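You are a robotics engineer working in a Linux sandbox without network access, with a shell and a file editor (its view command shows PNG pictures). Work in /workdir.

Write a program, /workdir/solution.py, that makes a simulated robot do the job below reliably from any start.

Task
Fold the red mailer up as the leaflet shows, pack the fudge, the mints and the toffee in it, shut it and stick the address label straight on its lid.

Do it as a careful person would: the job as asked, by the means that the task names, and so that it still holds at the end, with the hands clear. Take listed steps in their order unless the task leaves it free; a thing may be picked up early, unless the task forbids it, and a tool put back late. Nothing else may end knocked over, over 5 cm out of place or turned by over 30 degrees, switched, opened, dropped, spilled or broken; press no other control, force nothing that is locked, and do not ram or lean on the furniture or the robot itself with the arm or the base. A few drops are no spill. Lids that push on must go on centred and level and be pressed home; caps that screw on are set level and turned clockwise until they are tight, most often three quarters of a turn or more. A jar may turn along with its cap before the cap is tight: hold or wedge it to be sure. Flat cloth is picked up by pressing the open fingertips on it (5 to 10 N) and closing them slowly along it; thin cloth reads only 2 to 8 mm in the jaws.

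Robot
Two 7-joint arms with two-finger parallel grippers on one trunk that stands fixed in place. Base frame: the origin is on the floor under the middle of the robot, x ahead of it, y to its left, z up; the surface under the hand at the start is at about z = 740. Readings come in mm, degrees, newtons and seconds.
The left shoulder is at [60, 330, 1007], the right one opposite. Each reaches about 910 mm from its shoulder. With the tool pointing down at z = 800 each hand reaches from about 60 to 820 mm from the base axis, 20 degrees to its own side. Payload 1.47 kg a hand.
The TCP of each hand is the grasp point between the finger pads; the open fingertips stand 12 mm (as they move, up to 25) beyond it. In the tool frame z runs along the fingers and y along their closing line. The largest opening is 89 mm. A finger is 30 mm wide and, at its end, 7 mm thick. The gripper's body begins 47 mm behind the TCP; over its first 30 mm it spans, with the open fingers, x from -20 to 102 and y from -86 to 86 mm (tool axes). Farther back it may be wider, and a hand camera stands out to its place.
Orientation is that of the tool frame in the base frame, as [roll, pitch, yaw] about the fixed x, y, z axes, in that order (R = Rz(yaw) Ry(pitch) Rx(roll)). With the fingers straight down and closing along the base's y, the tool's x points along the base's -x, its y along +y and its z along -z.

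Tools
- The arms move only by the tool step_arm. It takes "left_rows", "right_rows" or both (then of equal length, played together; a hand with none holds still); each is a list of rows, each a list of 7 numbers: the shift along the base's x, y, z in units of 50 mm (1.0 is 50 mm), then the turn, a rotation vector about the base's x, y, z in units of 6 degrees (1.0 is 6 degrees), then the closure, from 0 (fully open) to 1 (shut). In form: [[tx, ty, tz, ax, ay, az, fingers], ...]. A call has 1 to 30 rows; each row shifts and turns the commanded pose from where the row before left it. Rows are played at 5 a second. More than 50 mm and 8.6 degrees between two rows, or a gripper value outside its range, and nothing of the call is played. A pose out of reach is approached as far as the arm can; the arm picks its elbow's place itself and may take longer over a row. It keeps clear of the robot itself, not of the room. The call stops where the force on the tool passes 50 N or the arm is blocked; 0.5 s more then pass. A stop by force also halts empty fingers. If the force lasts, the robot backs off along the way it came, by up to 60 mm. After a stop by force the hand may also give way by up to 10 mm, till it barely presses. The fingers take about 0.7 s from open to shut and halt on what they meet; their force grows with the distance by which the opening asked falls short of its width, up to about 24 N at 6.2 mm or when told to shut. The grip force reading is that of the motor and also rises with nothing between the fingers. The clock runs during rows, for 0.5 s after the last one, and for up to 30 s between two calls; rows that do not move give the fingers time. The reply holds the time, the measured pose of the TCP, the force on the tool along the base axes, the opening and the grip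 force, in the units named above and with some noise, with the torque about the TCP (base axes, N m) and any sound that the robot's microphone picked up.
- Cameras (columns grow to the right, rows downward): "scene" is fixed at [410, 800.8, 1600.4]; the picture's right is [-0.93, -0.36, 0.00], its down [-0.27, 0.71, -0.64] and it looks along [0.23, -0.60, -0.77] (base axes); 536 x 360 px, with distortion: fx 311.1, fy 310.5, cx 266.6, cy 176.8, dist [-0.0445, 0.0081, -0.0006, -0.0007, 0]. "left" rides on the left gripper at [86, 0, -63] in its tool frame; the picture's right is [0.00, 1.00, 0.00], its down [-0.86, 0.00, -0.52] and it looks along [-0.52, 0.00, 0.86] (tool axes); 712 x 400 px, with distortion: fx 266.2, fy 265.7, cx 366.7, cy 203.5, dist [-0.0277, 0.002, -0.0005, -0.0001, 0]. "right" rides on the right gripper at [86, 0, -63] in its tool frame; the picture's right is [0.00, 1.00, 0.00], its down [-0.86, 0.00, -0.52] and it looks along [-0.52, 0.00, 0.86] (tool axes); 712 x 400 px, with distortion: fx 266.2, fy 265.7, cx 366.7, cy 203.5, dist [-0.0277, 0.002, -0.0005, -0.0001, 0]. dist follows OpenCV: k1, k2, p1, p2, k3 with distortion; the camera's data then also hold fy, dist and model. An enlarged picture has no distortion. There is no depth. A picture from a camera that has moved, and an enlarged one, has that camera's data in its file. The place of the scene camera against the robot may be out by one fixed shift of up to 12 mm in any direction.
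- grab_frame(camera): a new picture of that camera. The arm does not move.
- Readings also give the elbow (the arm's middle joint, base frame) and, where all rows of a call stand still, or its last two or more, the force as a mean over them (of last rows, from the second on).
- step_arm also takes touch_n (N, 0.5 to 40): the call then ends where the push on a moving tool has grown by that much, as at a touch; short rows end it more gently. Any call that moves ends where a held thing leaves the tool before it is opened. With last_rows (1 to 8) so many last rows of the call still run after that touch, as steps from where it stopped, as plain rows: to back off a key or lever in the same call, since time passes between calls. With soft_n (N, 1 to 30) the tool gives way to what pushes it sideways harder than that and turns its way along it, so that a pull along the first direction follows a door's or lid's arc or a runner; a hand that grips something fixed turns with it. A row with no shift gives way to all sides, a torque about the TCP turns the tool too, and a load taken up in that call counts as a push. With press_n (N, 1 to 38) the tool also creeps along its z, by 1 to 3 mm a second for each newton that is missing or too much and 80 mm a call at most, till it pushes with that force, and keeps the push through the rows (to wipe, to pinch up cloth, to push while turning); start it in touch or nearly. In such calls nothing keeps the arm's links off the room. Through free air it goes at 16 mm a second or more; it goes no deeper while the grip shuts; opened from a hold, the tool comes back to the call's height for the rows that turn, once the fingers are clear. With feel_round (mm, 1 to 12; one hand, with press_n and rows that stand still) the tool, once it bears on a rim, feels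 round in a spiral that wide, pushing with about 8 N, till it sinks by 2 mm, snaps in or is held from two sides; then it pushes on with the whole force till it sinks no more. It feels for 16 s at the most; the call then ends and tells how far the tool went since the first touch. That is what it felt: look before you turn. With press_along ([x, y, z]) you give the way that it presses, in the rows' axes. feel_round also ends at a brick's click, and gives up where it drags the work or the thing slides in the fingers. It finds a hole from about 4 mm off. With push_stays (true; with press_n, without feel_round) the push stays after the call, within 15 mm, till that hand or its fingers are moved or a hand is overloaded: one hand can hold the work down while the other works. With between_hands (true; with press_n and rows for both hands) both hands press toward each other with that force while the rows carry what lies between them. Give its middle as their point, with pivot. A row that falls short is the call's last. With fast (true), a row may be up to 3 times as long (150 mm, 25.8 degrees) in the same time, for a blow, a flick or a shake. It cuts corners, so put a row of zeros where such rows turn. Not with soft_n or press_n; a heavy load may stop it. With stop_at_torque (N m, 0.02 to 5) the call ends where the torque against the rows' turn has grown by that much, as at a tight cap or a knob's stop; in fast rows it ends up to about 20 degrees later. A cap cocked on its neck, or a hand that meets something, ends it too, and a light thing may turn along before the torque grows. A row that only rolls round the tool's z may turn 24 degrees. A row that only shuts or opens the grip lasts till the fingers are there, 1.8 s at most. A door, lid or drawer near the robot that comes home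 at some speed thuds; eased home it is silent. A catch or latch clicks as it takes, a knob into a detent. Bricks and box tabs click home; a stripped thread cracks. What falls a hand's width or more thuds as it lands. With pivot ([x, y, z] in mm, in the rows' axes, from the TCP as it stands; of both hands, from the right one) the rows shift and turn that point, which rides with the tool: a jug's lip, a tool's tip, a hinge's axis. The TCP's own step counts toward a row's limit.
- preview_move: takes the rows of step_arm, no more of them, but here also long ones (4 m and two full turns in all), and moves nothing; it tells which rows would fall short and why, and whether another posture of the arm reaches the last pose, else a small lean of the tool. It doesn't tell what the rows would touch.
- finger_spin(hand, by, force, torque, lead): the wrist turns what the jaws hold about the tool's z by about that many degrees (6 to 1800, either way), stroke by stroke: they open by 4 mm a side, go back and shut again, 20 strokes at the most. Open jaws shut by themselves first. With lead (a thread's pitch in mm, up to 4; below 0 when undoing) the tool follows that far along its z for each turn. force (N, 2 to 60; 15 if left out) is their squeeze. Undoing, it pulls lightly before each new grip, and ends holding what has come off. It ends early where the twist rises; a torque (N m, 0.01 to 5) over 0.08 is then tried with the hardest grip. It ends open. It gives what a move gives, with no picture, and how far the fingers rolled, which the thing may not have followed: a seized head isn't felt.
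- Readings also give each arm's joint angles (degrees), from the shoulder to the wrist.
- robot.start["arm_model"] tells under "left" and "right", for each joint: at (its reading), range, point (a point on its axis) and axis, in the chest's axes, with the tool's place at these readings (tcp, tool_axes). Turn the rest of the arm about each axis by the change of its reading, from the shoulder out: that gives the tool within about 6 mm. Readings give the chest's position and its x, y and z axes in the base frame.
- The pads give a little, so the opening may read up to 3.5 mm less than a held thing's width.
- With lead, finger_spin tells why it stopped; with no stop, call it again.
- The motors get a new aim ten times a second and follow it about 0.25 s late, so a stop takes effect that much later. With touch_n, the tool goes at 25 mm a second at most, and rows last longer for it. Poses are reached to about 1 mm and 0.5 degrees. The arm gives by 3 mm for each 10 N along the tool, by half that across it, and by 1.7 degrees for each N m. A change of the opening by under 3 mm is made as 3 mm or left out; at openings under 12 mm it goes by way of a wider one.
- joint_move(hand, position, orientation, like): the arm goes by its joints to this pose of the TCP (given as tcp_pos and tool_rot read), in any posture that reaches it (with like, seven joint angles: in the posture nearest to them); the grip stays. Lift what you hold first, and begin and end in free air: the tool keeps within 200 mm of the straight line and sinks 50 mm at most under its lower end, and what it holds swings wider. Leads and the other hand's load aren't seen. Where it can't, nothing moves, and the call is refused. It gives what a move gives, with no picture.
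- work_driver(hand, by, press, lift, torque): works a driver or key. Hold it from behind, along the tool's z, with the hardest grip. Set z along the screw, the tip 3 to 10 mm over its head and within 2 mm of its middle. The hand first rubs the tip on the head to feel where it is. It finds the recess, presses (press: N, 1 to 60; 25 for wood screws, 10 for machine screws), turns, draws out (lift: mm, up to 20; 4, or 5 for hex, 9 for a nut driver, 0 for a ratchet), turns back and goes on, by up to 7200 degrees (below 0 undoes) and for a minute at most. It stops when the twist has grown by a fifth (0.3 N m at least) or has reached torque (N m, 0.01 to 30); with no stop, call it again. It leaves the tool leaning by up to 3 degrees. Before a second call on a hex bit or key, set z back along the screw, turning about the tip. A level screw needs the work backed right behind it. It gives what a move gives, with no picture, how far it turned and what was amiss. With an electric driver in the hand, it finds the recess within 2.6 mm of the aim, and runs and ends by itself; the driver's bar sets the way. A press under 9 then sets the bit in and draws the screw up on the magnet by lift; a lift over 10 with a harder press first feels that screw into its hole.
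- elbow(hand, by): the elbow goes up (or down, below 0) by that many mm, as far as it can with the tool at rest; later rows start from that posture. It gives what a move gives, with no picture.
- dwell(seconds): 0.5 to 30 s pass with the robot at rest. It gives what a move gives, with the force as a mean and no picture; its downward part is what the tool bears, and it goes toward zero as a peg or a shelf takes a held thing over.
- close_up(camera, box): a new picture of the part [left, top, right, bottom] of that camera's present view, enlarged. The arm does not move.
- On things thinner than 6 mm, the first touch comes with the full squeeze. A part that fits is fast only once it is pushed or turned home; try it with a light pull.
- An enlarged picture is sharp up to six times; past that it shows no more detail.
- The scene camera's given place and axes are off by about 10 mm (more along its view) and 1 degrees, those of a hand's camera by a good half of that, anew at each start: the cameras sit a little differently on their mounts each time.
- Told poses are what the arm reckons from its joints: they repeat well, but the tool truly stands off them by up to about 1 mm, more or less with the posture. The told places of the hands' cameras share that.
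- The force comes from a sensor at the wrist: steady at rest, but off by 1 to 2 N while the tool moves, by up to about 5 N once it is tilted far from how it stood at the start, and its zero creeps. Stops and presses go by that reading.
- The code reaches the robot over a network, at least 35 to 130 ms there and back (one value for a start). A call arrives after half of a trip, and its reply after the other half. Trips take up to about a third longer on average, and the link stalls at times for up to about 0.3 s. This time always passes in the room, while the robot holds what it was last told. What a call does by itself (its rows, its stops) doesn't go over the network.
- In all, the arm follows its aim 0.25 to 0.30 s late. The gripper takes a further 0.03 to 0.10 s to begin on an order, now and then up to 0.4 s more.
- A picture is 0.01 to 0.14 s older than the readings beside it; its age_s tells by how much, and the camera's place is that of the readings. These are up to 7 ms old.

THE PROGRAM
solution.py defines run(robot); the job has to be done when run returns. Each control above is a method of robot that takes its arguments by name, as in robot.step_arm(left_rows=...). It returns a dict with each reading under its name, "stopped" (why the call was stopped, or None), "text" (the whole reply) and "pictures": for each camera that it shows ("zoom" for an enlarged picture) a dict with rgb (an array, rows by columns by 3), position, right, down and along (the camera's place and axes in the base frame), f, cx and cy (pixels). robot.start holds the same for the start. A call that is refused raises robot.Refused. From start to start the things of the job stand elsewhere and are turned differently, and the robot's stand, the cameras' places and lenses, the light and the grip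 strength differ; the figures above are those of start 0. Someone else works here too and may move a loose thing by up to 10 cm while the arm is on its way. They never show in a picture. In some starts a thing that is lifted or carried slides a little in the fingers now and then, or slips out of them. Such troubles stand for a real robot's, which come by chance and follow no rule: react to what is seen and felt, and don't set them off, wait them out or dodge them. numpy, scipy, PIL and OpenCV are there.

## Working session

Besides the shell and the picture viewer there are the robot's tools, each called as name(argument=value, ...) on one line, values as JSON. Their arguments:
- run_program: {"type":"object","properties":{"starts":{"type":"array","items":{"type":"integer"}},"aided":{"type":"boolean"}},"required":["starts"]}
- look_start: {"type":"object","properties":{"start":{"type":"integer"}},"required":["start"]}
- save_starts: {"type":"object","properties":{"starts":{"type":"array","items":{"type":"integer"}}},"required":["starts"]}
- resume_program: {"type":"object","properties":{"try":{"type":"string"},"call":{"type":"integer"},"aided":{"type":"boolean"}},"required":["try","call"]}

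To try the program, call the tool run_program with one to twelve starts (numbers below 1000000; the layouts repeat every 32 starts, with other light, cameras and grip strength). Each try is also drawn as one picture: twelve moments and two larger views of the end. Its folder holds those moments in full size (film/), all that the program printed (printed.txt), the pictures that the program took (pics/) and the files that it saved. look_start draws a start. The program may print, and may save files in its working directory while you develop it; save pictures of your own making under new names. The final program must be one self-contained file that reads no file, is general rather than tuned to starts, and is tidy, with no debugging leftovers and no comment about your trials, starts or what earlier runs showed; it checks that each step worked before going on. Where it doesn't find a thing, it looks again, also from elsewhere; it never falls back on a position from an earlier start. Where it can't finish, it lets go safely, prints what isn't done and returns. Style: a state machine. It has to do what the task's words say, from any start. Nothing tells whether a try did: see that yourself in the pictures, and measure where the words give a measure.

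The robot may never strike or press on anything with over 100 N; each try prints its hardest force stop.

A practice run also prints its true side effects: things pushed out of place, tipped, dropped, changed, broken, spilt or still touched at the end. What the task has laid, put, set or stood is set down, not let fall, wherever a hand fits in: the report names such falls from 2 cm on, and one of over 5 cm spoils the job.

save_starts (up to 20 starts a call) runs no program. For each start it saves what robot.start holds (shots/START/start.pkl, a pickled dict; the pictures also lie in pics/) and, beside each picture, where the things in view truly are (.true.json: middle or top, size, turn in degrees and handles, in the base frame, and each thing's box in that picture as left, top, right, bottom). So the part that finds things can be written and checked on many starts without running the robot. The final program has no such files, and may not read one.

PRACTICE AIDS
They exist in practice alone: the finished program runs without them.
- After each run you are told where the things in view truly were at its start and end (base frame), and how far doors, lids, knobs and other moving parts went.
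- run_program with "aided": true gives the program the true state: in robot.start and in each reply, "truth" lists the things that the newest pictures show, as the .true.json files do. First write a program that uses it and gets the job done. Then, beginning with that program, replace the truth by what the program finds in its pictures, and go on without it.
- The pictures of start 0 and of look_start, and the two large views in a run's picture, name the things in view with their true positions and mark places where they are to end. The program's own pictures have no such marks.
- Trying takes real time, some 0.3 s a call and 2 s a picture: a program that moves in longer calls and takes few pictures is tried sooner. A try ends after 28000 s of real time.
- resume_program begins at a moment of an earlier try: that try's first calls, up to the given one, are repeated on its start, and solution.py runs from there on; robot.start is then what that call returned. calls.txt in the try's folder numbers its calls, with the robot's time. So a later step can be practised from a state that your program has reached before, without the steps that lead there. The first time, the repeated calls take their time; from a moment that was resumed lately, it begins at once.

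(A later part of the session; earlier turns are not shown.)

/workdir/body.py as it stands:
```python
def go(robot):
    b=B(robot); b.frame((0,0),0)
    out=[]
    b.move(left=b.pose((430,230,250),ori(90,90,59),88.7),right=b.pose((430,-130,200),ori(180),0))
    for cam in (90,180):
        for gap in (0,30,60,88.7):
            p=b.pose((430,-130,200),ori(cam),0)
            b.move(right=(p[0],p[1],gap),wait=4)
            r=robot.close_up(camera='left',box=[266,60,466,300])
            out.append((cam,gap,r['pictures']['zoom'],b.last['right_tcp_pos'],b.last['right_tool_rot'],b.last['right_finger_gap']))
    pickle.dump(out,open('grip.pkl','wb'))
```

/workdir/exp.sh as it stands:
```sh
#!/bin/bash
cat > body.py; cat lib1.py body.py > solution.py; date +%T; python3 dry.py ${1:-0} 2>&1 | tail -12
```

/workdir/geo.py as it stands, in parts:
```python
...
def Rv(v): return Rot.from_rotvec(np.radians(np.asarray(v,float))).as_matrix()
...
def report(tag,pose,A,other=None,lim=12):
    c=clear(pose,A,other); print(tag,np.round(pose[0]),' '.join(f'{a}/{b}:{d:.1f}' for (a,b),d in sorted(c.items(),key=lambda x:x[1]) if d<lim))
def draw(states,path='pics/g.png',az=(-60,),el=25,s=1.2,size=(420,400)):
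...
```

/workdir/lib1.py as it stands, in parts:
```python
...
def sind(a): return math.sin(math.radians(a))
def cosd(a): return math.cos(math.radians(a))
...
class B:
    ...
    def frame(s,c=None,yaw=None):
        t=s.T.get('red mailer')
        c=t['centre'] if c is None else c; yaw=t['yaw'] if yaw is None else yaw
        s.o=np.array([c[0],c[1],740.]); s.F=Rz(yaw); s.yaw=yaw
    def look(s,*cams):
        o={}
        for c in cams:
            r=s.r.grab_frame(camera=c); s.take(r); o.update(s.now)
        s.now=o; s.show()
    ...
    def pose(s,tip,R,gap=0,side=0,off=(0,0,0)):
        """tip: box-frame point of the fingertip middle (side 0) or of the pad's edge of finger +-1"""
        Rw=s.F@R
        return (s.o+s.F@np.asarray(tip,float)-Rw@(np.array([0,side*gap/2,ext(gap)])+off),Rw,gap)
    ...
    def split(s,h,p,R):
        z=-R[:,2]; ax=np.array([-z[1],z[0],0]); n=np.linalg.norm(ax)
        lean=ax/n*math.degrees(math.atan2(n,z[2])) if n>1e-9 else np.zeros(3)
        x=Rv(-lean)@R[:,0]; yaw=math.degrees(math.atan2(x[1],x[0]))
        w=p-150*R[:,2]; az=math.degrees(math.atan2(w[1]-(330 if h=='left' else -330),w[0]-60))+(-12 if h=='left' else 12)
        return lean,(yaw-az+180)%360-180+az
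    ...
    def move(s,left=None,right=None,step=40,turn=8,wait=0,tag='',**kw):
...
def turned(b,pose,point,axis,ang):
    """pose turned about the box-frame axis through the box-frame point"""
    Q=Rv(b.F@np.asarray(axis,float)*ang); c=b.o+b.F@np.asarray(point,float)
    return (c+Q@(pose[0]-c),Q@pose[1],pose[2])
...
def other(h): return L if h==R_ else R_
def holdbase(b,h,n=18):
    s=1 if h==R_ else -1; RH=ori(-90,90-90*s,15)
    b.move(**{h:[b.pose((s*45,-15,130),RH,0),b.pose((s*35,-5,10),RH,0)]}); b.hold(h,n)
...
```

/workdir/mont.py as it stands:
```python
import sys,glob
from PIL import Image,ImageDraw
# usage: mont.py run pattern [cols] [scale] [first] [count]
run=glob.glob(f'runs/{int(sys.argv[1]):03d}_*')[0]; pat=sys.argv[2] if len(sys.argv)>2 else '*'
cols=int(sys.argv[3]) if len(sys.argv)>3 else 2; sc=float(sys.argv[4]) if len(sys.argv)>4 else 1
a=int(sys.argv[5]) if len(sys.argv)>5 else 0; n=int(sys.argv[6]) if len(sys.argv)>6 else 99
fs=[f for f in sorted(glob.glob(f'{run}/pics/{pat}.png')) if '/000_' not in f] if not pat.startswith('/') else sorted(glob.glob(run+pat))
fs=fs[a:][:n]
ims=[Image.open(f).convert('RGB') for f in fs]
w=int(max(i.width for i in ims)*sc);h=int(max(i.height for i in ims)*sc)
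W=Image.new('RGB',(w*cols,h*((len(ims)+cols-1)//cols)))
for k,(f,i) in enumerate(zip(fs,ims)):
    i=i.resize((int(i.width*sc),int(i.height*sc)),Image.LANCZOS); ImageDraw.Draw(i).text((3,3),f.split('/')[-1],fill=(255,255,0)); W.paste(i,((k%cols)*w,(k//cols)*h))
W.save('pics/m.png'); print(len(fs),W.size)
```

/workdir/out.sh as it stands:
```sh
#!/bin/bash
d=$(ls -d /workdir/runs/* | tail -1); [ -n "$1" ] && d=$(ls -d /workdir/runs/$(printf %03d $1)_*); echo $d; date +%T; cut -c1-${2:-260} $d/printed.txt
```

View /workdir/pics/g.png

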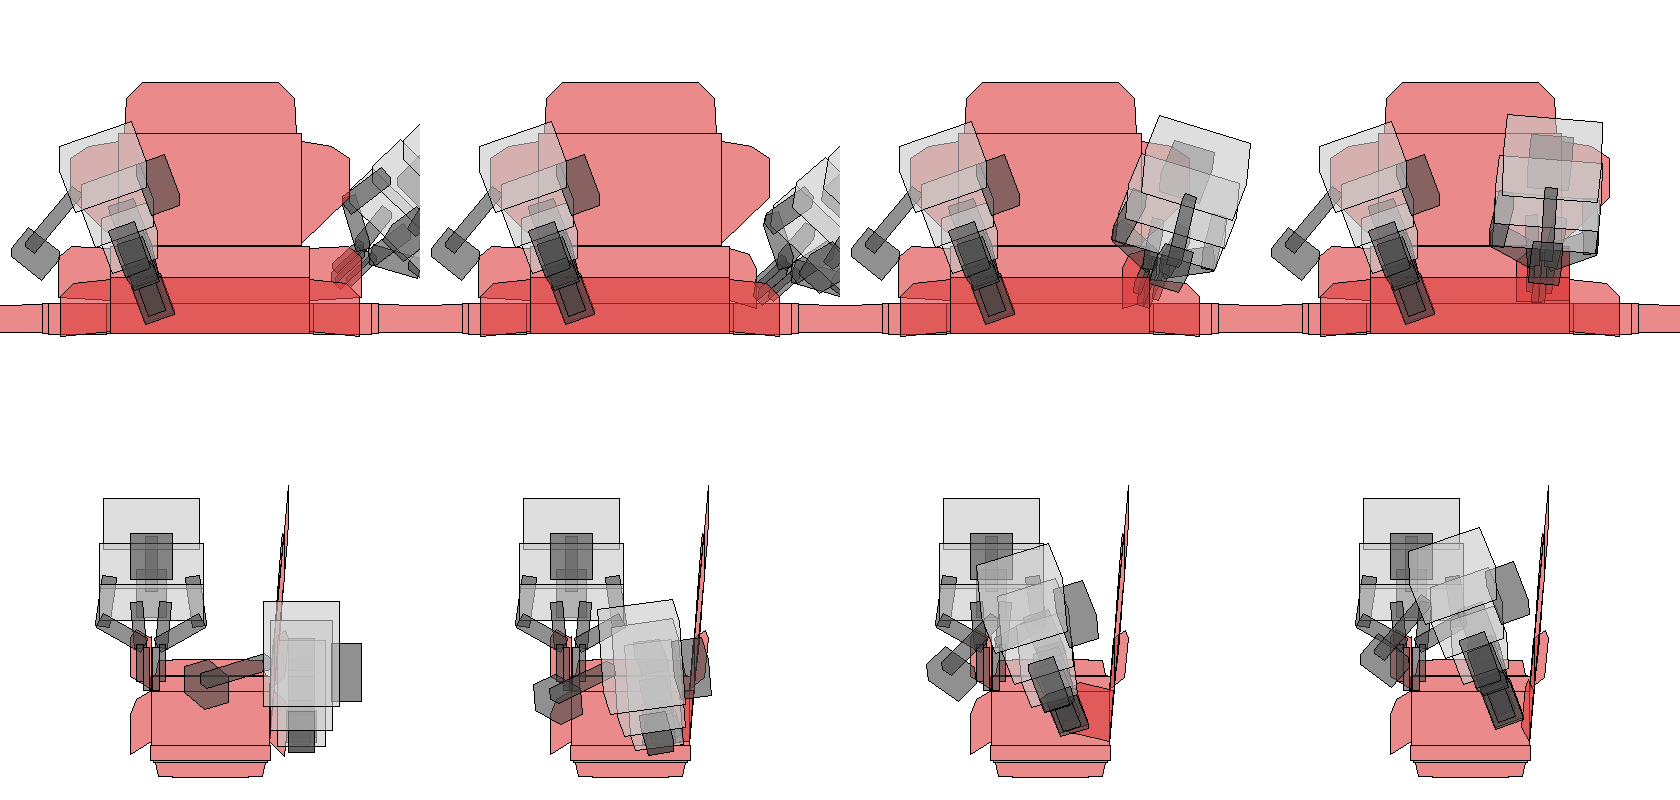

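```bash
cd /workdir; cat > paths.py <<'E'
def tool(cam,lu=0,lv=0): return Rv([-lv,lu,0])@Rv([0,0,cam])@np.diag([1.,-1,-1])
FING=np.array([[i*x,j*y,z] for x,y,z in [(15,6.5,0),(15,6.5,-25),(9,13,-8.5),(9,13,-25)] for i in (1,-1) for j in (1,-1)])
MIR=np.diag([-1.,1,1])
def mirror(s,pose):
    tip,R,gap=pose
    return (np.asarray(tip,float),R,gap) if s>0 else (MIR@tip,MIR@R@np.diag([1.,-1,1]),gap)
def against(c,n,R):
    n=np.asarray(n,float); return np.asarray(c,float)+n*(1.35-(FING@R.T@n).min())
def earpose(sg,phi):
    I=lambda x,y:float(np.interp(phi,x,y))
    if sg>0:
        R=tool(-90,I([40,90,130,170],[52,32,16,8]),I([20,60,100,170],[0,-8,-15,-23])); r=I([0,60,120],[42,36,34]); z=I([40,110],[13,15])
    else: R=tool(-90,I([60,130],[20,10]),0); r=36; z=12
    c,s=cosd(phi),sind(phi)
    return against([99.8+r*c,sg*(60-r*s),z],[s,sg*c,0],R),R,0
def chainpose(th,v=-15):
    R=tool(-90,np.interp(th,[45,90],[45,8])); c,s=cosd(th),sind(th)
    return np.array([103.2+106*c,v,1.4+106*s])+np.array([s,0,-c])*np.interp(th,[45,90],[9,12]),R,0
def rollpose(u,z,gap=62,v=-12):
    """u,z: the inner finger's pad edge"""
    return np.array([u+gap/2,v,z]),tool(-90,0,-6),gap
E
cat > /tmp/t.py <<'E'
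import sys; sys.path.insert(0,'/workdir')
from geo import *
from lib1 import cosd,sind
exec(open('paths.py').read())
np.set_printoptions(suppress=True,precision=1)
hold=(np.array([-50,-59,18.]),tool(180,-20),3)
A=dict(front=90,back=85,Rfront=-22,Lfront=-22,Rback=-17,Lback=-17)
for phi in (-45,-17,0,20,40,60,80,100,120,140,160,175):
    A['Rback']=max(phi,-17); p=earpose(1,phi); report(f'back {phi}',p,A,hold)
A['Rback']=92
for phi in (-45,-22,0,30,60,90,120,140,160,175):
    A['Rfront']=max(phi,-22); p=earpose(-1,phi); report(f'front {phi}',p,A,hold)
A['Rfront']=92;S=[]
for th in (10,20,30,45,60,75,90):
    A['Router']=th; p=chainpose(th); report(f'chain {th}',p,A,hold)
    if th in (20,90): S.append((dict(A),[p,hold]))
for (u,z,g),(a,b) in (((113,105,62),(0,0)),((80,98,62),(45,0)),((55,63,62),(90,0)),((50,30,62),(90,40)),((50,16,62),(90,45)),((80,16,28),(90,75))):
    A['Rtop']=a;A['Rinner']=b; p=rollpose(u,z,g); report(f'roll',p,A,hold)
    if z in (63,30): S.append((dict(A),[p,hold]))
draw(S,az=(-90,),el=10,s=.9,size=(480,330))
E
python3 /tmp/t.py
```

```text
back -45 [109. 110.  13.] pad/table:7.9 link/table:9.2
back -17 [133.  94.  13.] pad/Rback:-0.2 link/Rback:5.3 pad/table:7.9 link/table:9.2
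back 0 [142.  76.  13.] pad/Rback:-1.5 pad/Router:5.3 pad/table:7.9 link/table:9.2 link/Rback:10.6 pad/Rtop:11.8
back 20 [143.  62.  13.] pad/Rback:0.3 pad/Router:5.1 pad/Rtop:6.0 link/Rinner:6.5 pad/table:7.9 link/table:9.2 pad/Rinner:10.1
back 40 [139.  48.  13.] pad/Rback:0.4 pad/Router:4.4 link/Rinner:5.8 pad/table:7.0 pad/Rtop:8.2 link/table:8.3 body/Rinner:11.9
back 60 [130.  36.  14.] pad/Rback:0.6 pad/Router:4.5 pad/table:7.2
back 80 [116.  27.  14.] pad/Rback:0.9 pad/Router:4.9 pad/table:7.6
back 100 [103.  24.  15.] pad/Rback:0.4 pad/Router:5.5 pad/base:6.6 pad/table:8.0 cam/Rfront:8.6
back 120 [94. 24. 15.] pad/Rback:1.3 pad/base:5.9 pad/Router:6.7 pad/table:8.4 cam/Rfront:9.0
back 140 [84. 26. 15.] pad/Rback:1.7 pad/base:5.8 pad/table:8.5
back 160 [73. 33. 15.] pad/Rback:1.5 pad/base:6.1 pad/table:8.3 pad/back:12.0
back 175 [67. 42. 15.] pad/Rback:1.3 pad/back:3.8 pad/base:5.8 cam/front:7.7 pad/table:8.3 cam/Rfront:11.4
front -45 [ 109. -101.   12.] link/Rfront:8.0 pad/table:9.8
front -22 [125. -93.  12.] link/Rfront:-0.9 pad/Rfront:-0.5 pad/table:9.8
front 0 [136. -76.  12.] pad/Rfront:1.0 link/Rfront:3.0 pad/Router:7.1 pad/table:9.8
front 30 [140. -57.  12.] pad/Rfront:1.6 link/Rfront:4.5 pad/Router:7.0 pad/table:9.8
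front 60 [130. -36.  12.] pad/Rfront:0.7 link/Rfront:5.4 pad/Router:7.2 pad/table:9.8
front 90 [111. -24.  12.] pad/Rfront:0.5 link/Rfront:3.3 pad/Router:7.5 pad/table:10.2 pad/base:11.1
front 120 [ 95. -21.  12.] link/Rfront:-0.8 pad/Rfront:0.3 pad/base:8.1 pad/Router:8.1 pad/Rback:10.4 pad/table:10.7
front 140 [ 83. -24.  12.] link/Rfront:-1.3 pad/Rfront:-0.3 pad/base:8.2 pad/table:10.9
front 160 [ 72. -31.  12.] pad/Rfront:-0.8 link/Rfront:-0.1 pad/base:8.3 pad/table:10.9 pad/front:11.5
front 175 [ 65. -40.  12.] pad/Rfront:-1.0 link/Rfront:0.9 pad/front:2.6 link/front:4.6 pad/base:8.1 pad/table:10.9
chain 10 [209. -15.  11.] pad/Rinner:-4.4 pad/table:6.3
chain 20 [206. -15.  29.] pad/Rinner:-4.1
chain 30 [199. -15.  47.] pad/Rinner:-4.0
chain 45 [185. -15.  70.] pad/Rinner:-3.9
chain 60 [165. -15.  88.] pad/Rinner:-3.8
chain 75 [141. -15. 101.] pad/Rinner:-2.2
chain 90 [115. -15. 107.] pad/Rinner:-0.7
roll [144. -12. 105.] pad/Rinner:-4.6
roll [111. -12.  98.] pad/Rinner:3.9
roll [ 86. -12.  63.] pad/Rinner:1.0
roll [ 81. -12.  30.] pad/Rinner:5.0 pad/Router:7.4 pad/Rtop:7.4 pad/Rfront:11.9
roll [ 81. -12.  16.] pad/Rinner:2.6 pad/Router:7.4 pad/Rtop:7.5 link/Rtop:9.0 link/Router:9.0 pad/base:11.7 pad/Rfront:11.8
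roll [ 94. -12.  16.] pad/Rinner:3.4 pad/Router:3.4 pad/Rtop:3.6 link/Rtop:6.5 link/Router:6.5 pad/Rfront:7.8 pad/Rback:9.3 link/Rfront:11.1 pad/base:11.7
```

View /workdir/pics/g.png

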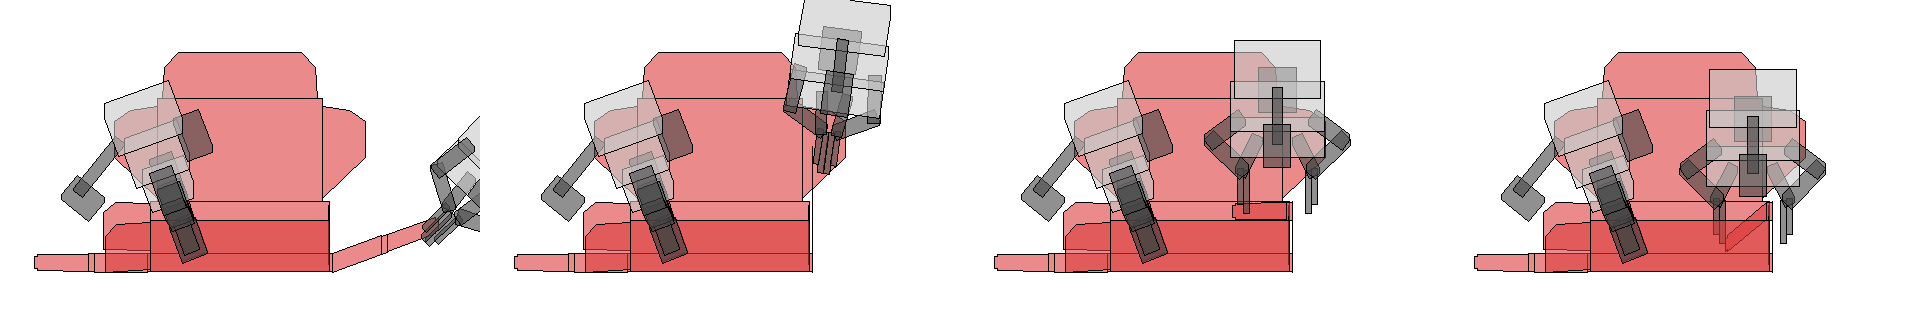

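```bash
cd /workdir; python3 - <<'E'
s=open('lib1.py').read()
s=s[:s.index('def holdbase')]
open('lib1.py','w').write(s)
E
cat >> paths.py <<'E'
def M(b,s,pose): return b.pose(*mirror(s,pose))
def grip_front(b,h,u=50):
    s=1 if h==R_ else -1; R=tool(0,20)
    b.move(**{h:[M(b,s,(np.array([u+30,-63,110]),R,36)),M(b,s,(np.array([u,-61,21]),R,36))]})
    b.move(**{h:M(b,s,(np.array([u,-59,20]),R,0))},step=1,wait=3,tag='grip')
def ears(b,h,top=176):
    s=1 if h==R_ else -1; P=lambda p:M(b,s,p); sh=lambda p,d:(p[0]+d,p[1],p[2])
    a=earpose(1,-45)
    b.move(**{h:[P(sh(a,(110,0,90))),P(sh(a,(70,0,10))),P(a)]},tag='back0')
    b.move(**{h:[P(earpose(1,p)) for p in list(range(-30,top-5,15))+[top]]},step=12,wait=2,tag='back1'); b.look(other(h))
    e=earpose(1,80)
    b.move(**{h:[P(earpose(1,p)) for p in (160,140,120,100,80)]+[P(sh(e,(25,0,10))),P(sh(e,(45,-30,85)))]},step=20); b.look(other(h))
    a=earpose(-1,-48)
    b.move(**{h:[P(sh(a,(20,0,75))),P(a)]},tag='front0')
    b.move(**{h:[P(earpose(-1,p)) for p in list(range(-30,top-5,15))+[top]]},step=12,wait=2,tag='front1'); b.look(other(h))
    e=earpose(-1,80)
    b.move(**{h:[P(earpose(-1,p)) for p in (160,140,120,100,80)]+[P(sh(e,(25,0,10))),P(sh(e,(100,0,60)))]},step=20); b.look(other(h))
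E
sed -i 's/cat lib1.py body.py/cat lib1.py paths.py body.py/' exp.sh
./exp.sh runs/025_start0/state.pkl <<'E'
def go(robot):
    b=B(robot); b.look('left'); b.frame()
    grip_front(b,L); b.look('right','left'); b.frame()
    ears(b,R_); b.look('right')
E
```

```text
18:39:31
dry ok: calls 17 clock 168
```

resume_program(try="025_start0", call=93, aided=true)

```text
start 0: the program ran to its end; ended at 170 s after 17 calls; force stops 0; side effects: care box front is still touched; picture: runs/028_start0/film.png
truly, at the start (base frame, mm): red mailer middle [525.0, 89.0, 741.0], turned -85.0 degrees; fudge middle [573.0, 452.0, 749.0], turned 178.0 degrees; red mailer inside top [529.0, 90.0, 743.0], turned -85.0 degrees; mints middle [502.0, 538.0, 749.0], turned -22.0 degrees; toffee middle [504.0, -200.0, 749.0], turned -159.0 degrees; address label middle [749.0, -229.0, 810.0], turned -56.0 degrees; red mailer right wall top middle [540.0, -75.0, 741.0], turned to 0.0 degrees (shut 90.0, open 0.0); red mailer right outer wall middle [537.0, -43.0, 741.0], turned to -0.0 degrees (shut 90.0, open 0.0); red mailer right inner wall middle [543.0, -107.0, 741.0], turned to 0.0 degrees (shut 90.0, open 0.0); red mailer right back ear middle [623.0, -28.0, 741.0], turned to 0.0 degrees (shut 90.0, open 0.0); red mailer right front ear middle [450.0, -44.0, 741.0], turned to -0.0 degrees (shut 90.0, open 0.0); red mailer left front ear middle [426.0, 206.0, 741.0], turned to -0.0 degrees (shut 90.0, open 0.0); red mailer right lid wing middle [710.0, -7.0, 741.0], turned to 0.0 degrees (shut 90.0, open 0.0); red mailer back wall middle [612.0, 97.0, 741.0], turned to -0.0 degrees (shut 90.0, open 0.0); red mailer front wall middle [437.0, 81.0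, 741.0], turned to 0.0 degrees (shut 90.0, open 0.0); red mailer left inner wall middle [506.0, 285.0, 741.0], turned to 0.0 degrees (shut 90.0, open 0.0)
truly, at the end (base frame, mm): red mailer middle [448.0, 75.0, 742.0], turned -89.0 degrees; fudge middle [573.0, 452.0, 749.0], turned 178.0 degrees; red mailer inside top [452.0, 75.0, 743.0], turned -89.0 degrees; mints middle [502.0, 538.0, 749.0], turned -22.0 degrees; toffee middle [504.0, -200.0, 749.0], turned -159.0 degrees; address label middle [749.0, -229.0, 810.0], turned -56.0 degrees; red mailer front wall middle [389.0, 75.0, 770.0], turned to 90.1 degrees (shut 90.0, open 0.0); red mailer left front ear middle [378.0, 199.0, 769.0], turned to -22.1 degrees (shut 90.0, open 0.0); red mailer right inner wall middle [450.0, -121.0, 742.0], turned to 0.0 degrees (shut 90.0, open 0.0); red mailer left outer wall middle [447.0, 208.0, 742.0], turned to 0.2 degrees (shut 90.0, open 0.0); red mailer right wall top middle [450.0, -89.0, 742.0], turned to -0.0 degrees (shut 90.0, open 0.0); red mailer left wall top middle [446.0, 240.0, 742.0], turned to -0.5 degrees (shut 90.0, open 0.0); red mailer right outer wall middle [450.0, -57.0, 742.0], turned to 0.1 degrees (shut 90.0, open 0.0); red mailer back wall middle [514.0, 76.0, 770.0], turned to 76.3 degrees (shut 90.0, open 0.0); red mailer right front ear middle [416.0, -24.0, 769.0], turned to 91.1 degrees (shut 90.0, open 0.0); red mailer left back ear middle [520.0, 201.0, 767.0], turned to -17.0 degrees (shut 90.0, open 0.0)
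truly, parts that move: red mailer right wall top turns from 90 (shut) to 0 (open) degrees: 0 at the start, 0 to 0 on the way, -0 at the end; red mailer right outer wall turns from 90 (shut) to 0 (open) degrees: -0 at the start, -0 to 0.1 on the way, 0.1 at the end; red mailer right inner wall turns from 90 (shut) to 0 (open) degrees: 0 at the start, 0 to 0 on the way, 0 at the end; red mailer right back ear turns from 90 (shut) to 0 (open) degrees: 0 at the start, -17 to 168.8 on the way, 88.3 at the end; red mailer right front ear turns from 90 (shut) to 0 (open) degrees: -0 at the start, -22.1 to 172 on the way, 91.1 at the end; red mailer left front ear turns from 90 (shut) to 0 (open) degrees: -0 at the start, -22.1 to -0 on the way, -22.1 at the end; red mailer right lid wing turns from 90 (shut) to 0 (open) degrees: 0 at the start, 0 to 0.8 on the way, 0.7 at the end; red mailer back wall turns from 90 (shut) to 0 (open) degrees: -0 at the start, -0 to 86.2 on the way, 76.3 at the end
  TRUTH Lfront_ear=-22 lid=1 Rback_ear=-17 red mailer:[447.0, 74.0, 742.0],-89.0,0
 144.3 grip       l [-50.3 -56.9  17.9] F[-0.6 -0.1  1.6] g2.7
  TRUTH back_wall=83 front_wall=90 Lback_ear=-17 Lfront_ear=-22 red mailer:[448.0, 75.0, 742.0],-89.0,0
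 151.0 back0      r [108.  109.6  12.3] F[-0.  -0.5  0.5] g0.0
 156.5 back1      r [65.8 41.8 14.3] F[ 0.5 -0.8  0.3] g0.0
  TRUTH back_wall=76 front_wall=90 Lfront_ear=-22 Rback_ear=169 Rfront_ear=-22 red mailer:[449.0, 76.0, 742.0],-89.0,0
  TRUTH front_wall=90 Lfront_ear=-22 Rback_ear=88 Rfront_ear=-22 red mailer:[448.0, 75.0, 742.0],-89.0,0
 161.8 front0     r [ 105.9 -102.1   11.4] F[ 0.1 -0.4  0.3] g0.0
 166.9 front1     r [ 64.5 -39.9  11.1] F[ 1.4  1.9 -0.1] g0.0
  TRUTH back_wall=76 front_wall=90 Lfront_ear=-22 Rback_ear=88 Rfront_ear=172 red mailer:[446.0, 75.0, 742.0],-90.0,0
  TRUTH back_wall=76 front_wall=90 Lback_ear=-17 Lfront_ear=-22 Rfront_ear=91 red mailer:[448.0, 75.0, 742.0],-89.0,0
  TRUTH back_wall=76 front_wall=90 Lback_ear=-17 Lfront_ear=-22 Rfront_ear=91 red mailer:[448.0, 75.0, 742.0],-89.0,0
```

```bash
cd /workdir; tail -3 runs/028_start0/calls.txt | cut -c1-200; cat >> paths.py <<'E'
def side_wall(b,h):
    s=1 if h==R_ else -1; o=other(h); P=lambda p:M(b,s,p); sh=lambda p,d:(p[0]+d,p[1],p[2])
    level=(b.p[o],b.R[o],0); tilt=turned(b,level,(-s*103,0,0),(0,-s,0),6)
    a=chainpose(10)
    b.move(**{h:[P(sh(a,(50,0,50))),P(sh(a,(35,0,-1)))],o:tilt},wait=1,tag='tilt'); b.look(o)
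    b.move(**{h:[P(sh(a,(0,0,-1))),P(chainpose(15))]},step=15)
    b.move(**{h:P(chainpose(25)),o:level},tag='under'); b.look(o)
    b.move(**{h:[P(chainpose(t)) for t in (35,45,55,65,75,85,90)]},step=20,wait=1,tag='up'); b.look(o)
    b.move(**{h:P(rollpose(112,106))},step=10,wait=2,tag='open'); b.look(o)
    for way in ([(100,105),(85,101)],[(72,92),(62,80)],[(56,66)],[(54,50)],[(54,35),(56,24)]):
        b.move(**{h:[P(rollpose(*p)) for p in way]},step=8,wait=2,tag='roll'); b.look(o)
    for g in (45,30,20,12,6):
        b.move(**{h:P(rollpose(99.8-g/2 if g<20 else 109-g,23,g))},step=6,wait=2,tag='shut'); b.look(o); print(b.last['text'][-200:] if 'click' in b.last['text'] else '')
    b.move(**{h:P(rollpose(80,23,40))},wait=2); b.move(**{h:P(rollpose(80,130,40))}); b.look(h,o)
E
./exp.sh runs/028_start0/state.pkl <<'E'
def go(robot):
    b=B(robot); b.gap[L]=0; b.frame((448,75),-89)
    side_wall(b,R_)
E
```

```text
108 170.1 s step_arm
109 170.1 s grab_frame
110 170.2 s grab_frame
18:41:32
dry ok: calls 33 clock 196
```

resume_program(try="028_start0", call=110, aided=true)

```text
start 0: the program ran to its end; ended at 203 s after 34 calls; force stops 0; side effects: care box front is still touched; picture: runs/029_start0/film.png
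truly, at the start (base frame, mm): red mailer middle [525.0, 89.0, 741.0], turned -85.0 degrees; fudge middle [573.0, 452.0, 749.0], turned 178.0 degrees; red mailer inside top [529.0, 90.0, 743.0], turned -85.0 degrees; mints middle [502.0, 538.0, 749.0], turned -22.0 degrees; toffee middle [504.0, -200.0, 749.0], turned -159.0 degrees; address label middle [749.0, -229.0, 810.0], turned -56.0 degrees; red mailer right wall top middle [540.0, -75.0, 741.0], turned to 0.0 degrees (shut 90.0, open 0.0); red mailer right outer wall middle [537.0, -43.0, 741.0], turned to -0.0 degrees (shut 90.0, open 0.0); red mailer right inner wall middle [543.0, -107.0, 741.0], turned to 0.0 degrees (shut 90.0, open 0.0); red mailer right back ear middle [623.0, -28.0, 741.0], turned to 0.0 degrees (shut 90.0, open 0.0); red mailer right front ear middle [450.0, -44.0, 741.0], turned to -0.0 degrees (shut 90.0, open 0.0); red mailer left front ear middle [426.0, 206.0, 741.0], turned to -0.0 degrees (shut 90.0, open 0.0); red mailer right lid wing middle [710.0, -7.0, 741.0], turned to 0.0 degrees (shut 90.0, open 0.0); red mailer back wall middle [612.0, 97.0, 741.0], turned to -0.0 degrees (shut 90.0, open 0.0); red mailer front wall middle [437.0, 81.0, 741.0], turned to 0.0 degrees (shut 90.0, open 0.0); red mailer left inner wall middle [506.0, 285.0, 741.0], turned to 0.0 degrees (shut 90.0, open 0.0)
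truly, at the end (base frame, mm): red mailer middle [449.0, 75.0, 742.0], turned -89.0 degrees; fudge middle [573.0, 452.0, 749.0], turned 178.0 degrees; red mailer inside top [453.0, 75.0, 743.0], turned -89.0 degrees; mints middle [502.0, 538.0, 749.0], turned -22.0 degrees; toffee middle [504.0, -200.0, 749.0], turned -159.0 degrees; address label middle [749.0, -229.0, 810.0], turned -56.0 degrees; red mailer front wall middle [390.0, 75.0, 770.0], turned to 90.0 degrees (shut 90.0, open 0.0); red mailer left front ear middle [378.0, 198.0, 769.0], turned to -22.0 degrees (shut 90.0, open 0.0); red mailer right inner wall middle [450.0, -38.0, 806.0], turned to 69.4 degrees (shut 90.0, open 0.0); red mailer right lid wing middle [525.0, -37.0, 857.0], turned to 0.7 degrees (shut 90.0, open 0.0); red mailer left outer wall middle [447.0, 208.0, 742.0], turned to 0.8 degrees (shut 90.0, open 0.0); red mailer right wall top middle [451.0, -64.0, 791.0], turned to 33.9 degrees (shut 90.0, open 0.0); red mailer right front ear middle [417.0, -25.0, 769.0], turned to 90.0 degrees (shut 90.0, open 0.0); red mailer left wall top middle [446.0, 240.0, 742.0], turned to -0.5 degrees (shut 90.0, open 0.0); red mailer right outer wall middle [450.0, -46.0, 765.0], turned to 51.7 degrees (shut 90.0, open 0.0); red mailer right back ear middle [487.0, -25.0, 773.0], turned to 87.0 degrees (shut 90.0, open 0.0)
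truly, parts that move: red mailer right wall top turns from 90 (shut) to 0 (open) degrees: 0 at the start, 0 to 67.2 on the way, 33.9 at the end; red mailer right outer wall turns from 90 (shut) to 0 (open) degrees: -0 at the start, -0 to 90.5 on the way, 51.7 at the end; red mailer right inner wall turns from 90 (shut) to 0 (open) degrees: 0 at the start, 0 to 120.7 on the way, 69.4 at the end; red mailer right back ear turns from 90 (shut) to 0 (open) degrees: 0 at the start, -17 to 168.8 on the way, 87 at the end; red mailer right front ear turns from 90 (shut) to 0 (open) degrees: -0 at the start, -22.1 to 172 on the way, 90 at the end; red mailer left front ear turns from 90 (shut) to 0 (open) degrees: -0 at the start, -22.1 to -0 on the way, -22 at the end; red mailer right lid wing turns from 90 (shut) to 0 (open) degrees: 0 at the start, 0 to 0.8 on the way, 0.7 at the end; red mailer back wall turns from 90 (shut) to 0 (open) degrees: -0 at the start, -0 to 86.2 on the way, 81.8 at the end
front_wall=90 Lfront_ear=-22 Rback_ear=89 Rfront_ear=91 Rinner_wall=5 Router_wall=88 Rwall_top=5 red mailer:[448.0, 76.0, 742.0],-89.0,0
 181.6 roll       r [116.5 -12.4 101.3] F[1.9 0.2 0.2] g61.5
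  TRUTH front_wall=90 Lfront_ear=-22 Rback_ear=91 Rfront_ear=91 Rinner_wall=14 Router_wall=90 Rwall_top=20 red mailer:[448.0, 76.0, 742.0],-89.0,0
 183.5 roll       r [ 93.2 -12.   81. ] F[ 1.2 -0.1  1.7] g62.6
  TRUTH front_wall=90 Lfront_ear=-22 Rback_ear=95 Rfront_ear=91 Rinner_wall=13 Router_wall=90 Rwall_top=52 red mailer:[448.0, 76.0, 741.0],-89.0,0
 185.0 roll       r [ 87.5 -12.4  66.6] F[0.8 0.  2.6] g62.6
  TRUTH front_wall=90 Lfront_ear=-22 Rback_ear=100 Rfront_ear=91 Rinner_wall=16 Router_wall=90 Rwall_top=67 red mailer:[448.0, 76.0, 741.0],-89.0,0
 186.8 roll       r [ 83.1 -12.1  52.4] F[-0.3  0.2  3.8] g63.2
  TRUTH back_wall=78 front_wall=90 Lfront_ear=-22 Rback_ear=98 Rfront_ear=91 Rinner_wall=38 Router_wall=90 Rwall_top=63 red mailer:[448.0, 76.0, 741.0],-89.0,0
 188.7 roll       r [ 85.1 -11.6  27. ] F[-1.5  0.8  4.3] g64.3
  TRUTH back_wall=78 front_wall=90 Lfront_ear=-22 Rback_ear=92 Rfront_ear=91 Rinner_wall=82 Router_wall=89 Rwall_top=54 red mailer:[448.0, 75.0, 741.0],-89.0,0
 190.6 shut       r [ 85.  -12.1  25.6] F[-0.  -0.9  5.2] g47.6
  TRUTH back_wall=78 front_wall=90 Lfront_ear=-22 Rback_ear=89 Rfront_ear=91 Rinner_wall=97 Router_wall=89 Rwall_top=50 red mailer:[448.0, 75.0, 741.0],-89.0,0

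  NOTE lost
 194.0 shut       r [ 93.7 -11.8  23.4] F[-2.1 -1.   2.9] g31.3
  TRUTH back_wall=79 front_wall=90 Lfront_ear=-22 Rback_ear=89 Rfront_ear=91 Rinner_wall=105 Router_wall=89 Rwall_top=50 red mailer:[449.0, 75.0, 742.0],-89.0,0

 195.9 shut       r [ 97.1 -12.2  23.1] F[-6.1 -0.7  0.3] g21.1
  TRUTH back_wall=80 front_wall=90 Lfront_ear=-22 Rback_ear=89 Rfront_ear=91 Rinner_wall=112 Router_wall=89 Rwall_top=52 red mailer:[449.0, 72.0, 742.0],-89.0,0

 197.6 shut       r [ 99.7 -11.5  22. ] F[-4.1 -0.4  0.2] g13.3
  TRUTH back_wall=81 front_wall=90 Lfront_ear=-22 Rback_ear=90 Rfront_ear=90 Rinner_wall=119 Router_wall=90 Rwall_top=54 red mailer:[449.0, 73.0, 742.0],-89.0,0

 200.0 shut       r [100.3 -12.1  22.4] F[-1.1  0.   0.3] g9.2
  TRUTH back_wall=82 front_wall=90 Lfront_ear=-22 Rback_ear=90 Rfront_ear=90 Rinner_wall=121 Router_wall=90 Rwall_top=59 red mailer:[448.0, 75.0, 743.0],-89.0,0

  TRUTH front_wall=90 Lfront_ear=-22 Rback_ear=87 Rfront_ear=90 Rinner_wall=69 Router_wall=52 Rwall_top=34 red mailer:[449.0, 75.0, 742.0],-89.0,0
```

```bash
cd /workdir; ./out.sh | head -14; python3 mont.py 29 '*' 4 0.6 0 16
```

```text
/workdir/runs/029_start0
18:44:47
 172.4 tilt       l [-51.  -58.1  23.4] F[-0.5  0.   0.7] g2.7 | r [244.2 -14.8  10. ] F[-0.1 -0.5  0.3] g0.0
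  TRUTH back_wall=76 front_wall=91 Lback_ear=-16 Lfront_ear=-22 Louter_wall=6 red mailer:[448.0, 76.0, 753.0],-89.0,6
 174.8 under      l [-49.  -57.9  18.1] F[-1.1  0.5  1.9] g2.7 | r [203.4 -14.5  37.4] F[ 0.9 -0.3 -0.5] g0.0
  TRUTH back_wall=76 front_wall=90 Lfront_ear=-22 Rback_ear=88 Rfront_ear=91 Rinner_wall=8 Router_wall=22 Rwall_top=8 red mailer:[449.0, 76.0, 742.0],-89.0,0
 177.9 up         r [115.9 -15.  107.5] F[ 0.6 -0.2  0. ] g0.0
  TRUTH front_wall=90 Lfront_ear=-22 Rback_ear=88 Rfront_ear=91 Rinner_wall=5 Router_wall=85 Rwall_top=6 red mailer:[448.0, 76.0, 742.0],-89.0,0
 179.7 open       r [143.  -12.1 106. ] F[ 0.8 -0.4  0.4] g61.5
  TRUTH front_wall=90 Lfront_ear=-22 Rback_ear=89 Rfront_ear=91 Rinner_wall=5 Router_wall=88 Rwall_top=5 red mailer:[448.0, 76.0, 742.0],-89.0,0
 181.6 roll       r [116.5 -12.4 101.3] F[1.9 0.2 0.2] g61.5
  TRUTH front_wall=90 Lfront_ear=-22 Rback_ear=91 Rfront_ear=91 Rinner_wall=14 Router_wall=90 Rwall_top=20 red mailer:[448.0, 76.0, 742.0],-89.0,0
 183.5 roll       r [ 93.2 -12.   81. ] F[ 1.2 -0.1  1.7] g62.6
  TRUTH front_wall=90 Lfront_ear=-22 Rback_ear=95 Rfront_ear=91 Rinner_wall=13 Router_wall=90 Rwall_top=52 red mailer:[448.0, 76.0, 741.0],-89.0,0
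16 (1708, 960)
```

View /workdir/pics/m.png

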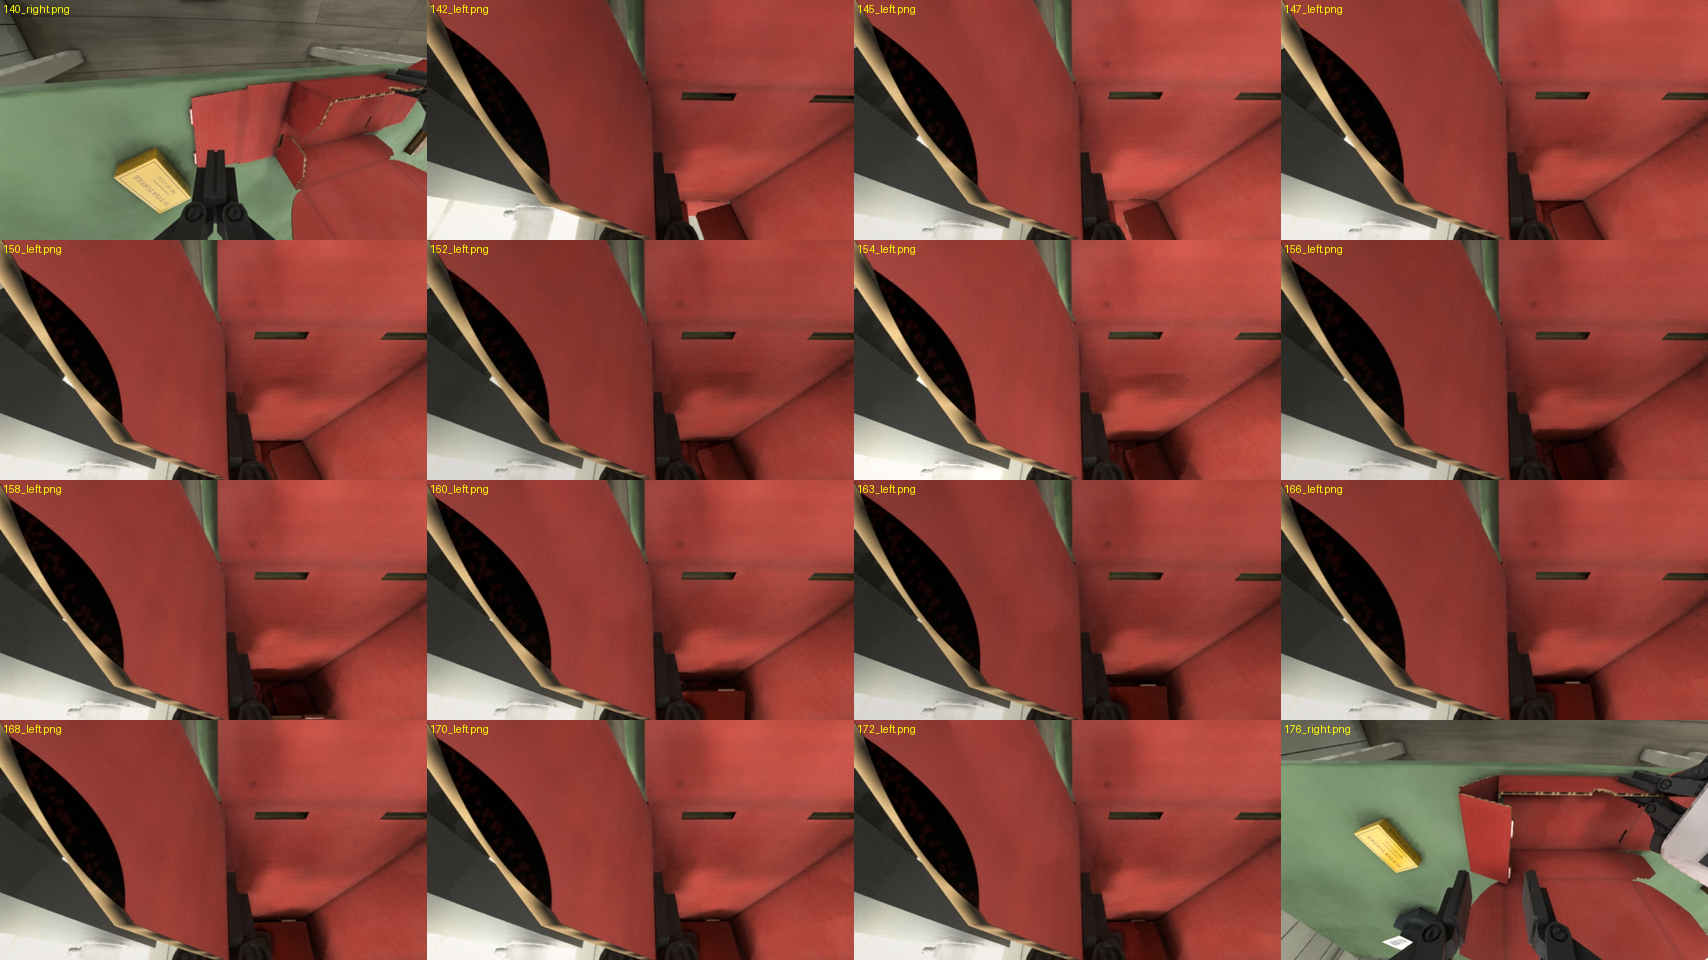

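```bash
cd /workdir; sed -n '108,150p' runs/029_start0/calls.txt | tr '\n' ';'; cat > /tmp/t.py <<'E'
import sys; sys.path.insert(0,'/workdir')
from geo import *
from lib1 import cosd,sind
exec(open('paths.py').read().split('def M(')[0])
np.set_printoptions(suppress=True,precision=1)
hold=(np.array([-50,-59,18.]),tool(180,-20),3)
A=dict(front=90,back=85,Rfront=90,Lfront=-22,Rback=90,Lback=-17,Router=90,Rtop=90,Rinner=90)
for lean in (30,35,40,45):
  for z in (30,24,18,14):
    report(f'{lean}',(np.array([99.8,22,z]),tool(-90,0,-lean),11),A,hold,9)
E
python3 /tmp/t.py | sed 's/pad\/R[a-z]*:[-0-9.]* //g; s/link\/R[a-z]*:[-0-9.]*//g'
```

```text
108 170.1 s step_arm;109 170.1 s grab_frame;110 170.2 s grab_frame;111 172.4 s step_arm;112 172.5 s grab_frame;113 174.0 s step_arm;114 174.8 s step_arm;115 174.9 s grab_frame;116 177.9 s step_arm;117 178.0 s grab_frame;118 179.7 s step_arm;119 179.7 s grab_frame;120 181.6 s step_arm;121 181.7 s grab_frame;122 183.5 s step_arm;123 183.6 s grab_frame;124 185.0 s step_arm;125 185.1 s grab_frame;126 186.8 s step_arm;127 186.8 s grab_frame;128 188.7 s step_arm;129 188.8 s grab_frame;130 190.6 s step_arm;131 190.6 s grab_frame;132 192.8 s step_arm;133 194.0 s step_arm;134 194.1 s grab_frame;135 195.9 s step_arm;136 196.0 s grab_frame;137 197.6 s step_arm;138 197.7 s grab_frame;139 200.0 s step_arm;140 200.2 s grab_frame;141 201.8 s step_arm;142 203.1 s step_arm;143 203.1 s grab_frame;144 203.2 s grab_frame;30 [100.  22.  30.]    pad/Rfront:4.2
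30 [100.  22.  24.]    
30 [100.  22.  18.]     pad/base:7.8 body/Rinner:7.9 body/Rtop:7.9 body/Router:7.9
30 [100.  22.  14.]    pad/base:3.8 body/Rinner:3.9 body/Rtop:3.9 body/Router:3.9 body/Rfront:5.9  pad/table:6.5 
35 [100.  22.  30.]    
35 [100.  22.  24.]     body/Rinner:8.7 body/Rtop:8.7 body/Router:8.8
35 [100.  22.  18.] body/Rinner:2.7 body/Rtop:2.7 body/Router:2.8    body/Rfront:4.8  pad/base:6.7
35 [100.  22.  14.] body/Rtop:-1.2 body/Rinner:-1.2 body/Router:-0.8 body/Rfront:0.9 pad/base:2.8    pad/table:5.4 
40 [100.  22.  30.]    
40 [100.  22.  24.]    body/Rinner:3.2 body/Rtop:3.3 body/Router:3.3 body/Rfront:5.3 
40 [100.  22.  18.] body/Router:-2.1 body/Rinner:-2.0 body/Rtop:-2.0 body/Rfront:-0.3    pad/base:5.9  pad/table:8.4
40 [100.  22.  14.] body/Router:-5.1 body/Rinner:-4.6 body/Rtop:-4.6 body/Rfront:-3.3 pad/base:2.2    pad/table:4.4  body/front:7.5
45 [100.  22.  30.]    body/Router:3.4 body/Rinner:3.4 body/Rtop:3.5 body/Rfront:5.4 
45 [100.  22.  24.] body/Router:-2.1 body/Rinner:-2.1 body/Rtop:-1.6 body/Rfront:-0.4     body/front:6.9
45 [100.  22.  18.] body/Router:-6.4 body/Rinner:-6.4 body/Rtop:-5.8 body/Rfront:-4.7 body/front:2.7    pad/base:4.9  cam/table:7.2 pad/table:7.4
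45 [100.  22.  14.] body/Router:-9.2 body/Rinner:-9.2 body/Rtop:-8.6 body/Rfront:-7.5 body/front:-0.2 pad/base:1.2    cam/table:3.2 pad/table:3.4 
```

```bash
cd /workdir; ./exp.sh runs/029_start0/state.pkl <<'E'
def go(robot):
    b=B(robot); b.gap[L]=0; b.frame((448,75),-89); h=R_
    b.move(right=b.pose((99.8,-12,22),tool(-90,0,-6),9.5),wait=3,tag='pinch'); b.look(L)
    for z in (19,16,13,10,7):
        b.move(right=b.pose((99.8,-12,z),tool(-90,0,-6),9.5),wait=2,tag='down'); b.look(L)
    b.move(right=b.pose((99.8,-12,7),tool(-90,0,-6),6),wait=3,tag='pinch'); b.look(L)
    b.move(right=b.pose((99.8,-12,20),tool(-90,0,-6),13),wait=3,tag='ease'); b.look(L)
    b.move(right=b.pose((99.8,22,28),tool(-90,0,-40),13),wait=2,tag='lean'); b.look(L)
    for z in (24,21,18,15):
        b.move(right=b.pose((99.8,22,z),tool(-90,0,-40),11),wait=2,tag='palm'); b.look(L)
    b.move(right=b.pose((99.8,22,15),tool(-90,0,-40),7),wait=2,tag='palm'); b.look(L)
    b.move(right=b.pose((99.8,22,25),tool(-90,0,-40),30),wait=2,tag='open'); b.look(L)
E
```

```text
18:46:25
dry ok: calls 30 clock 223
```

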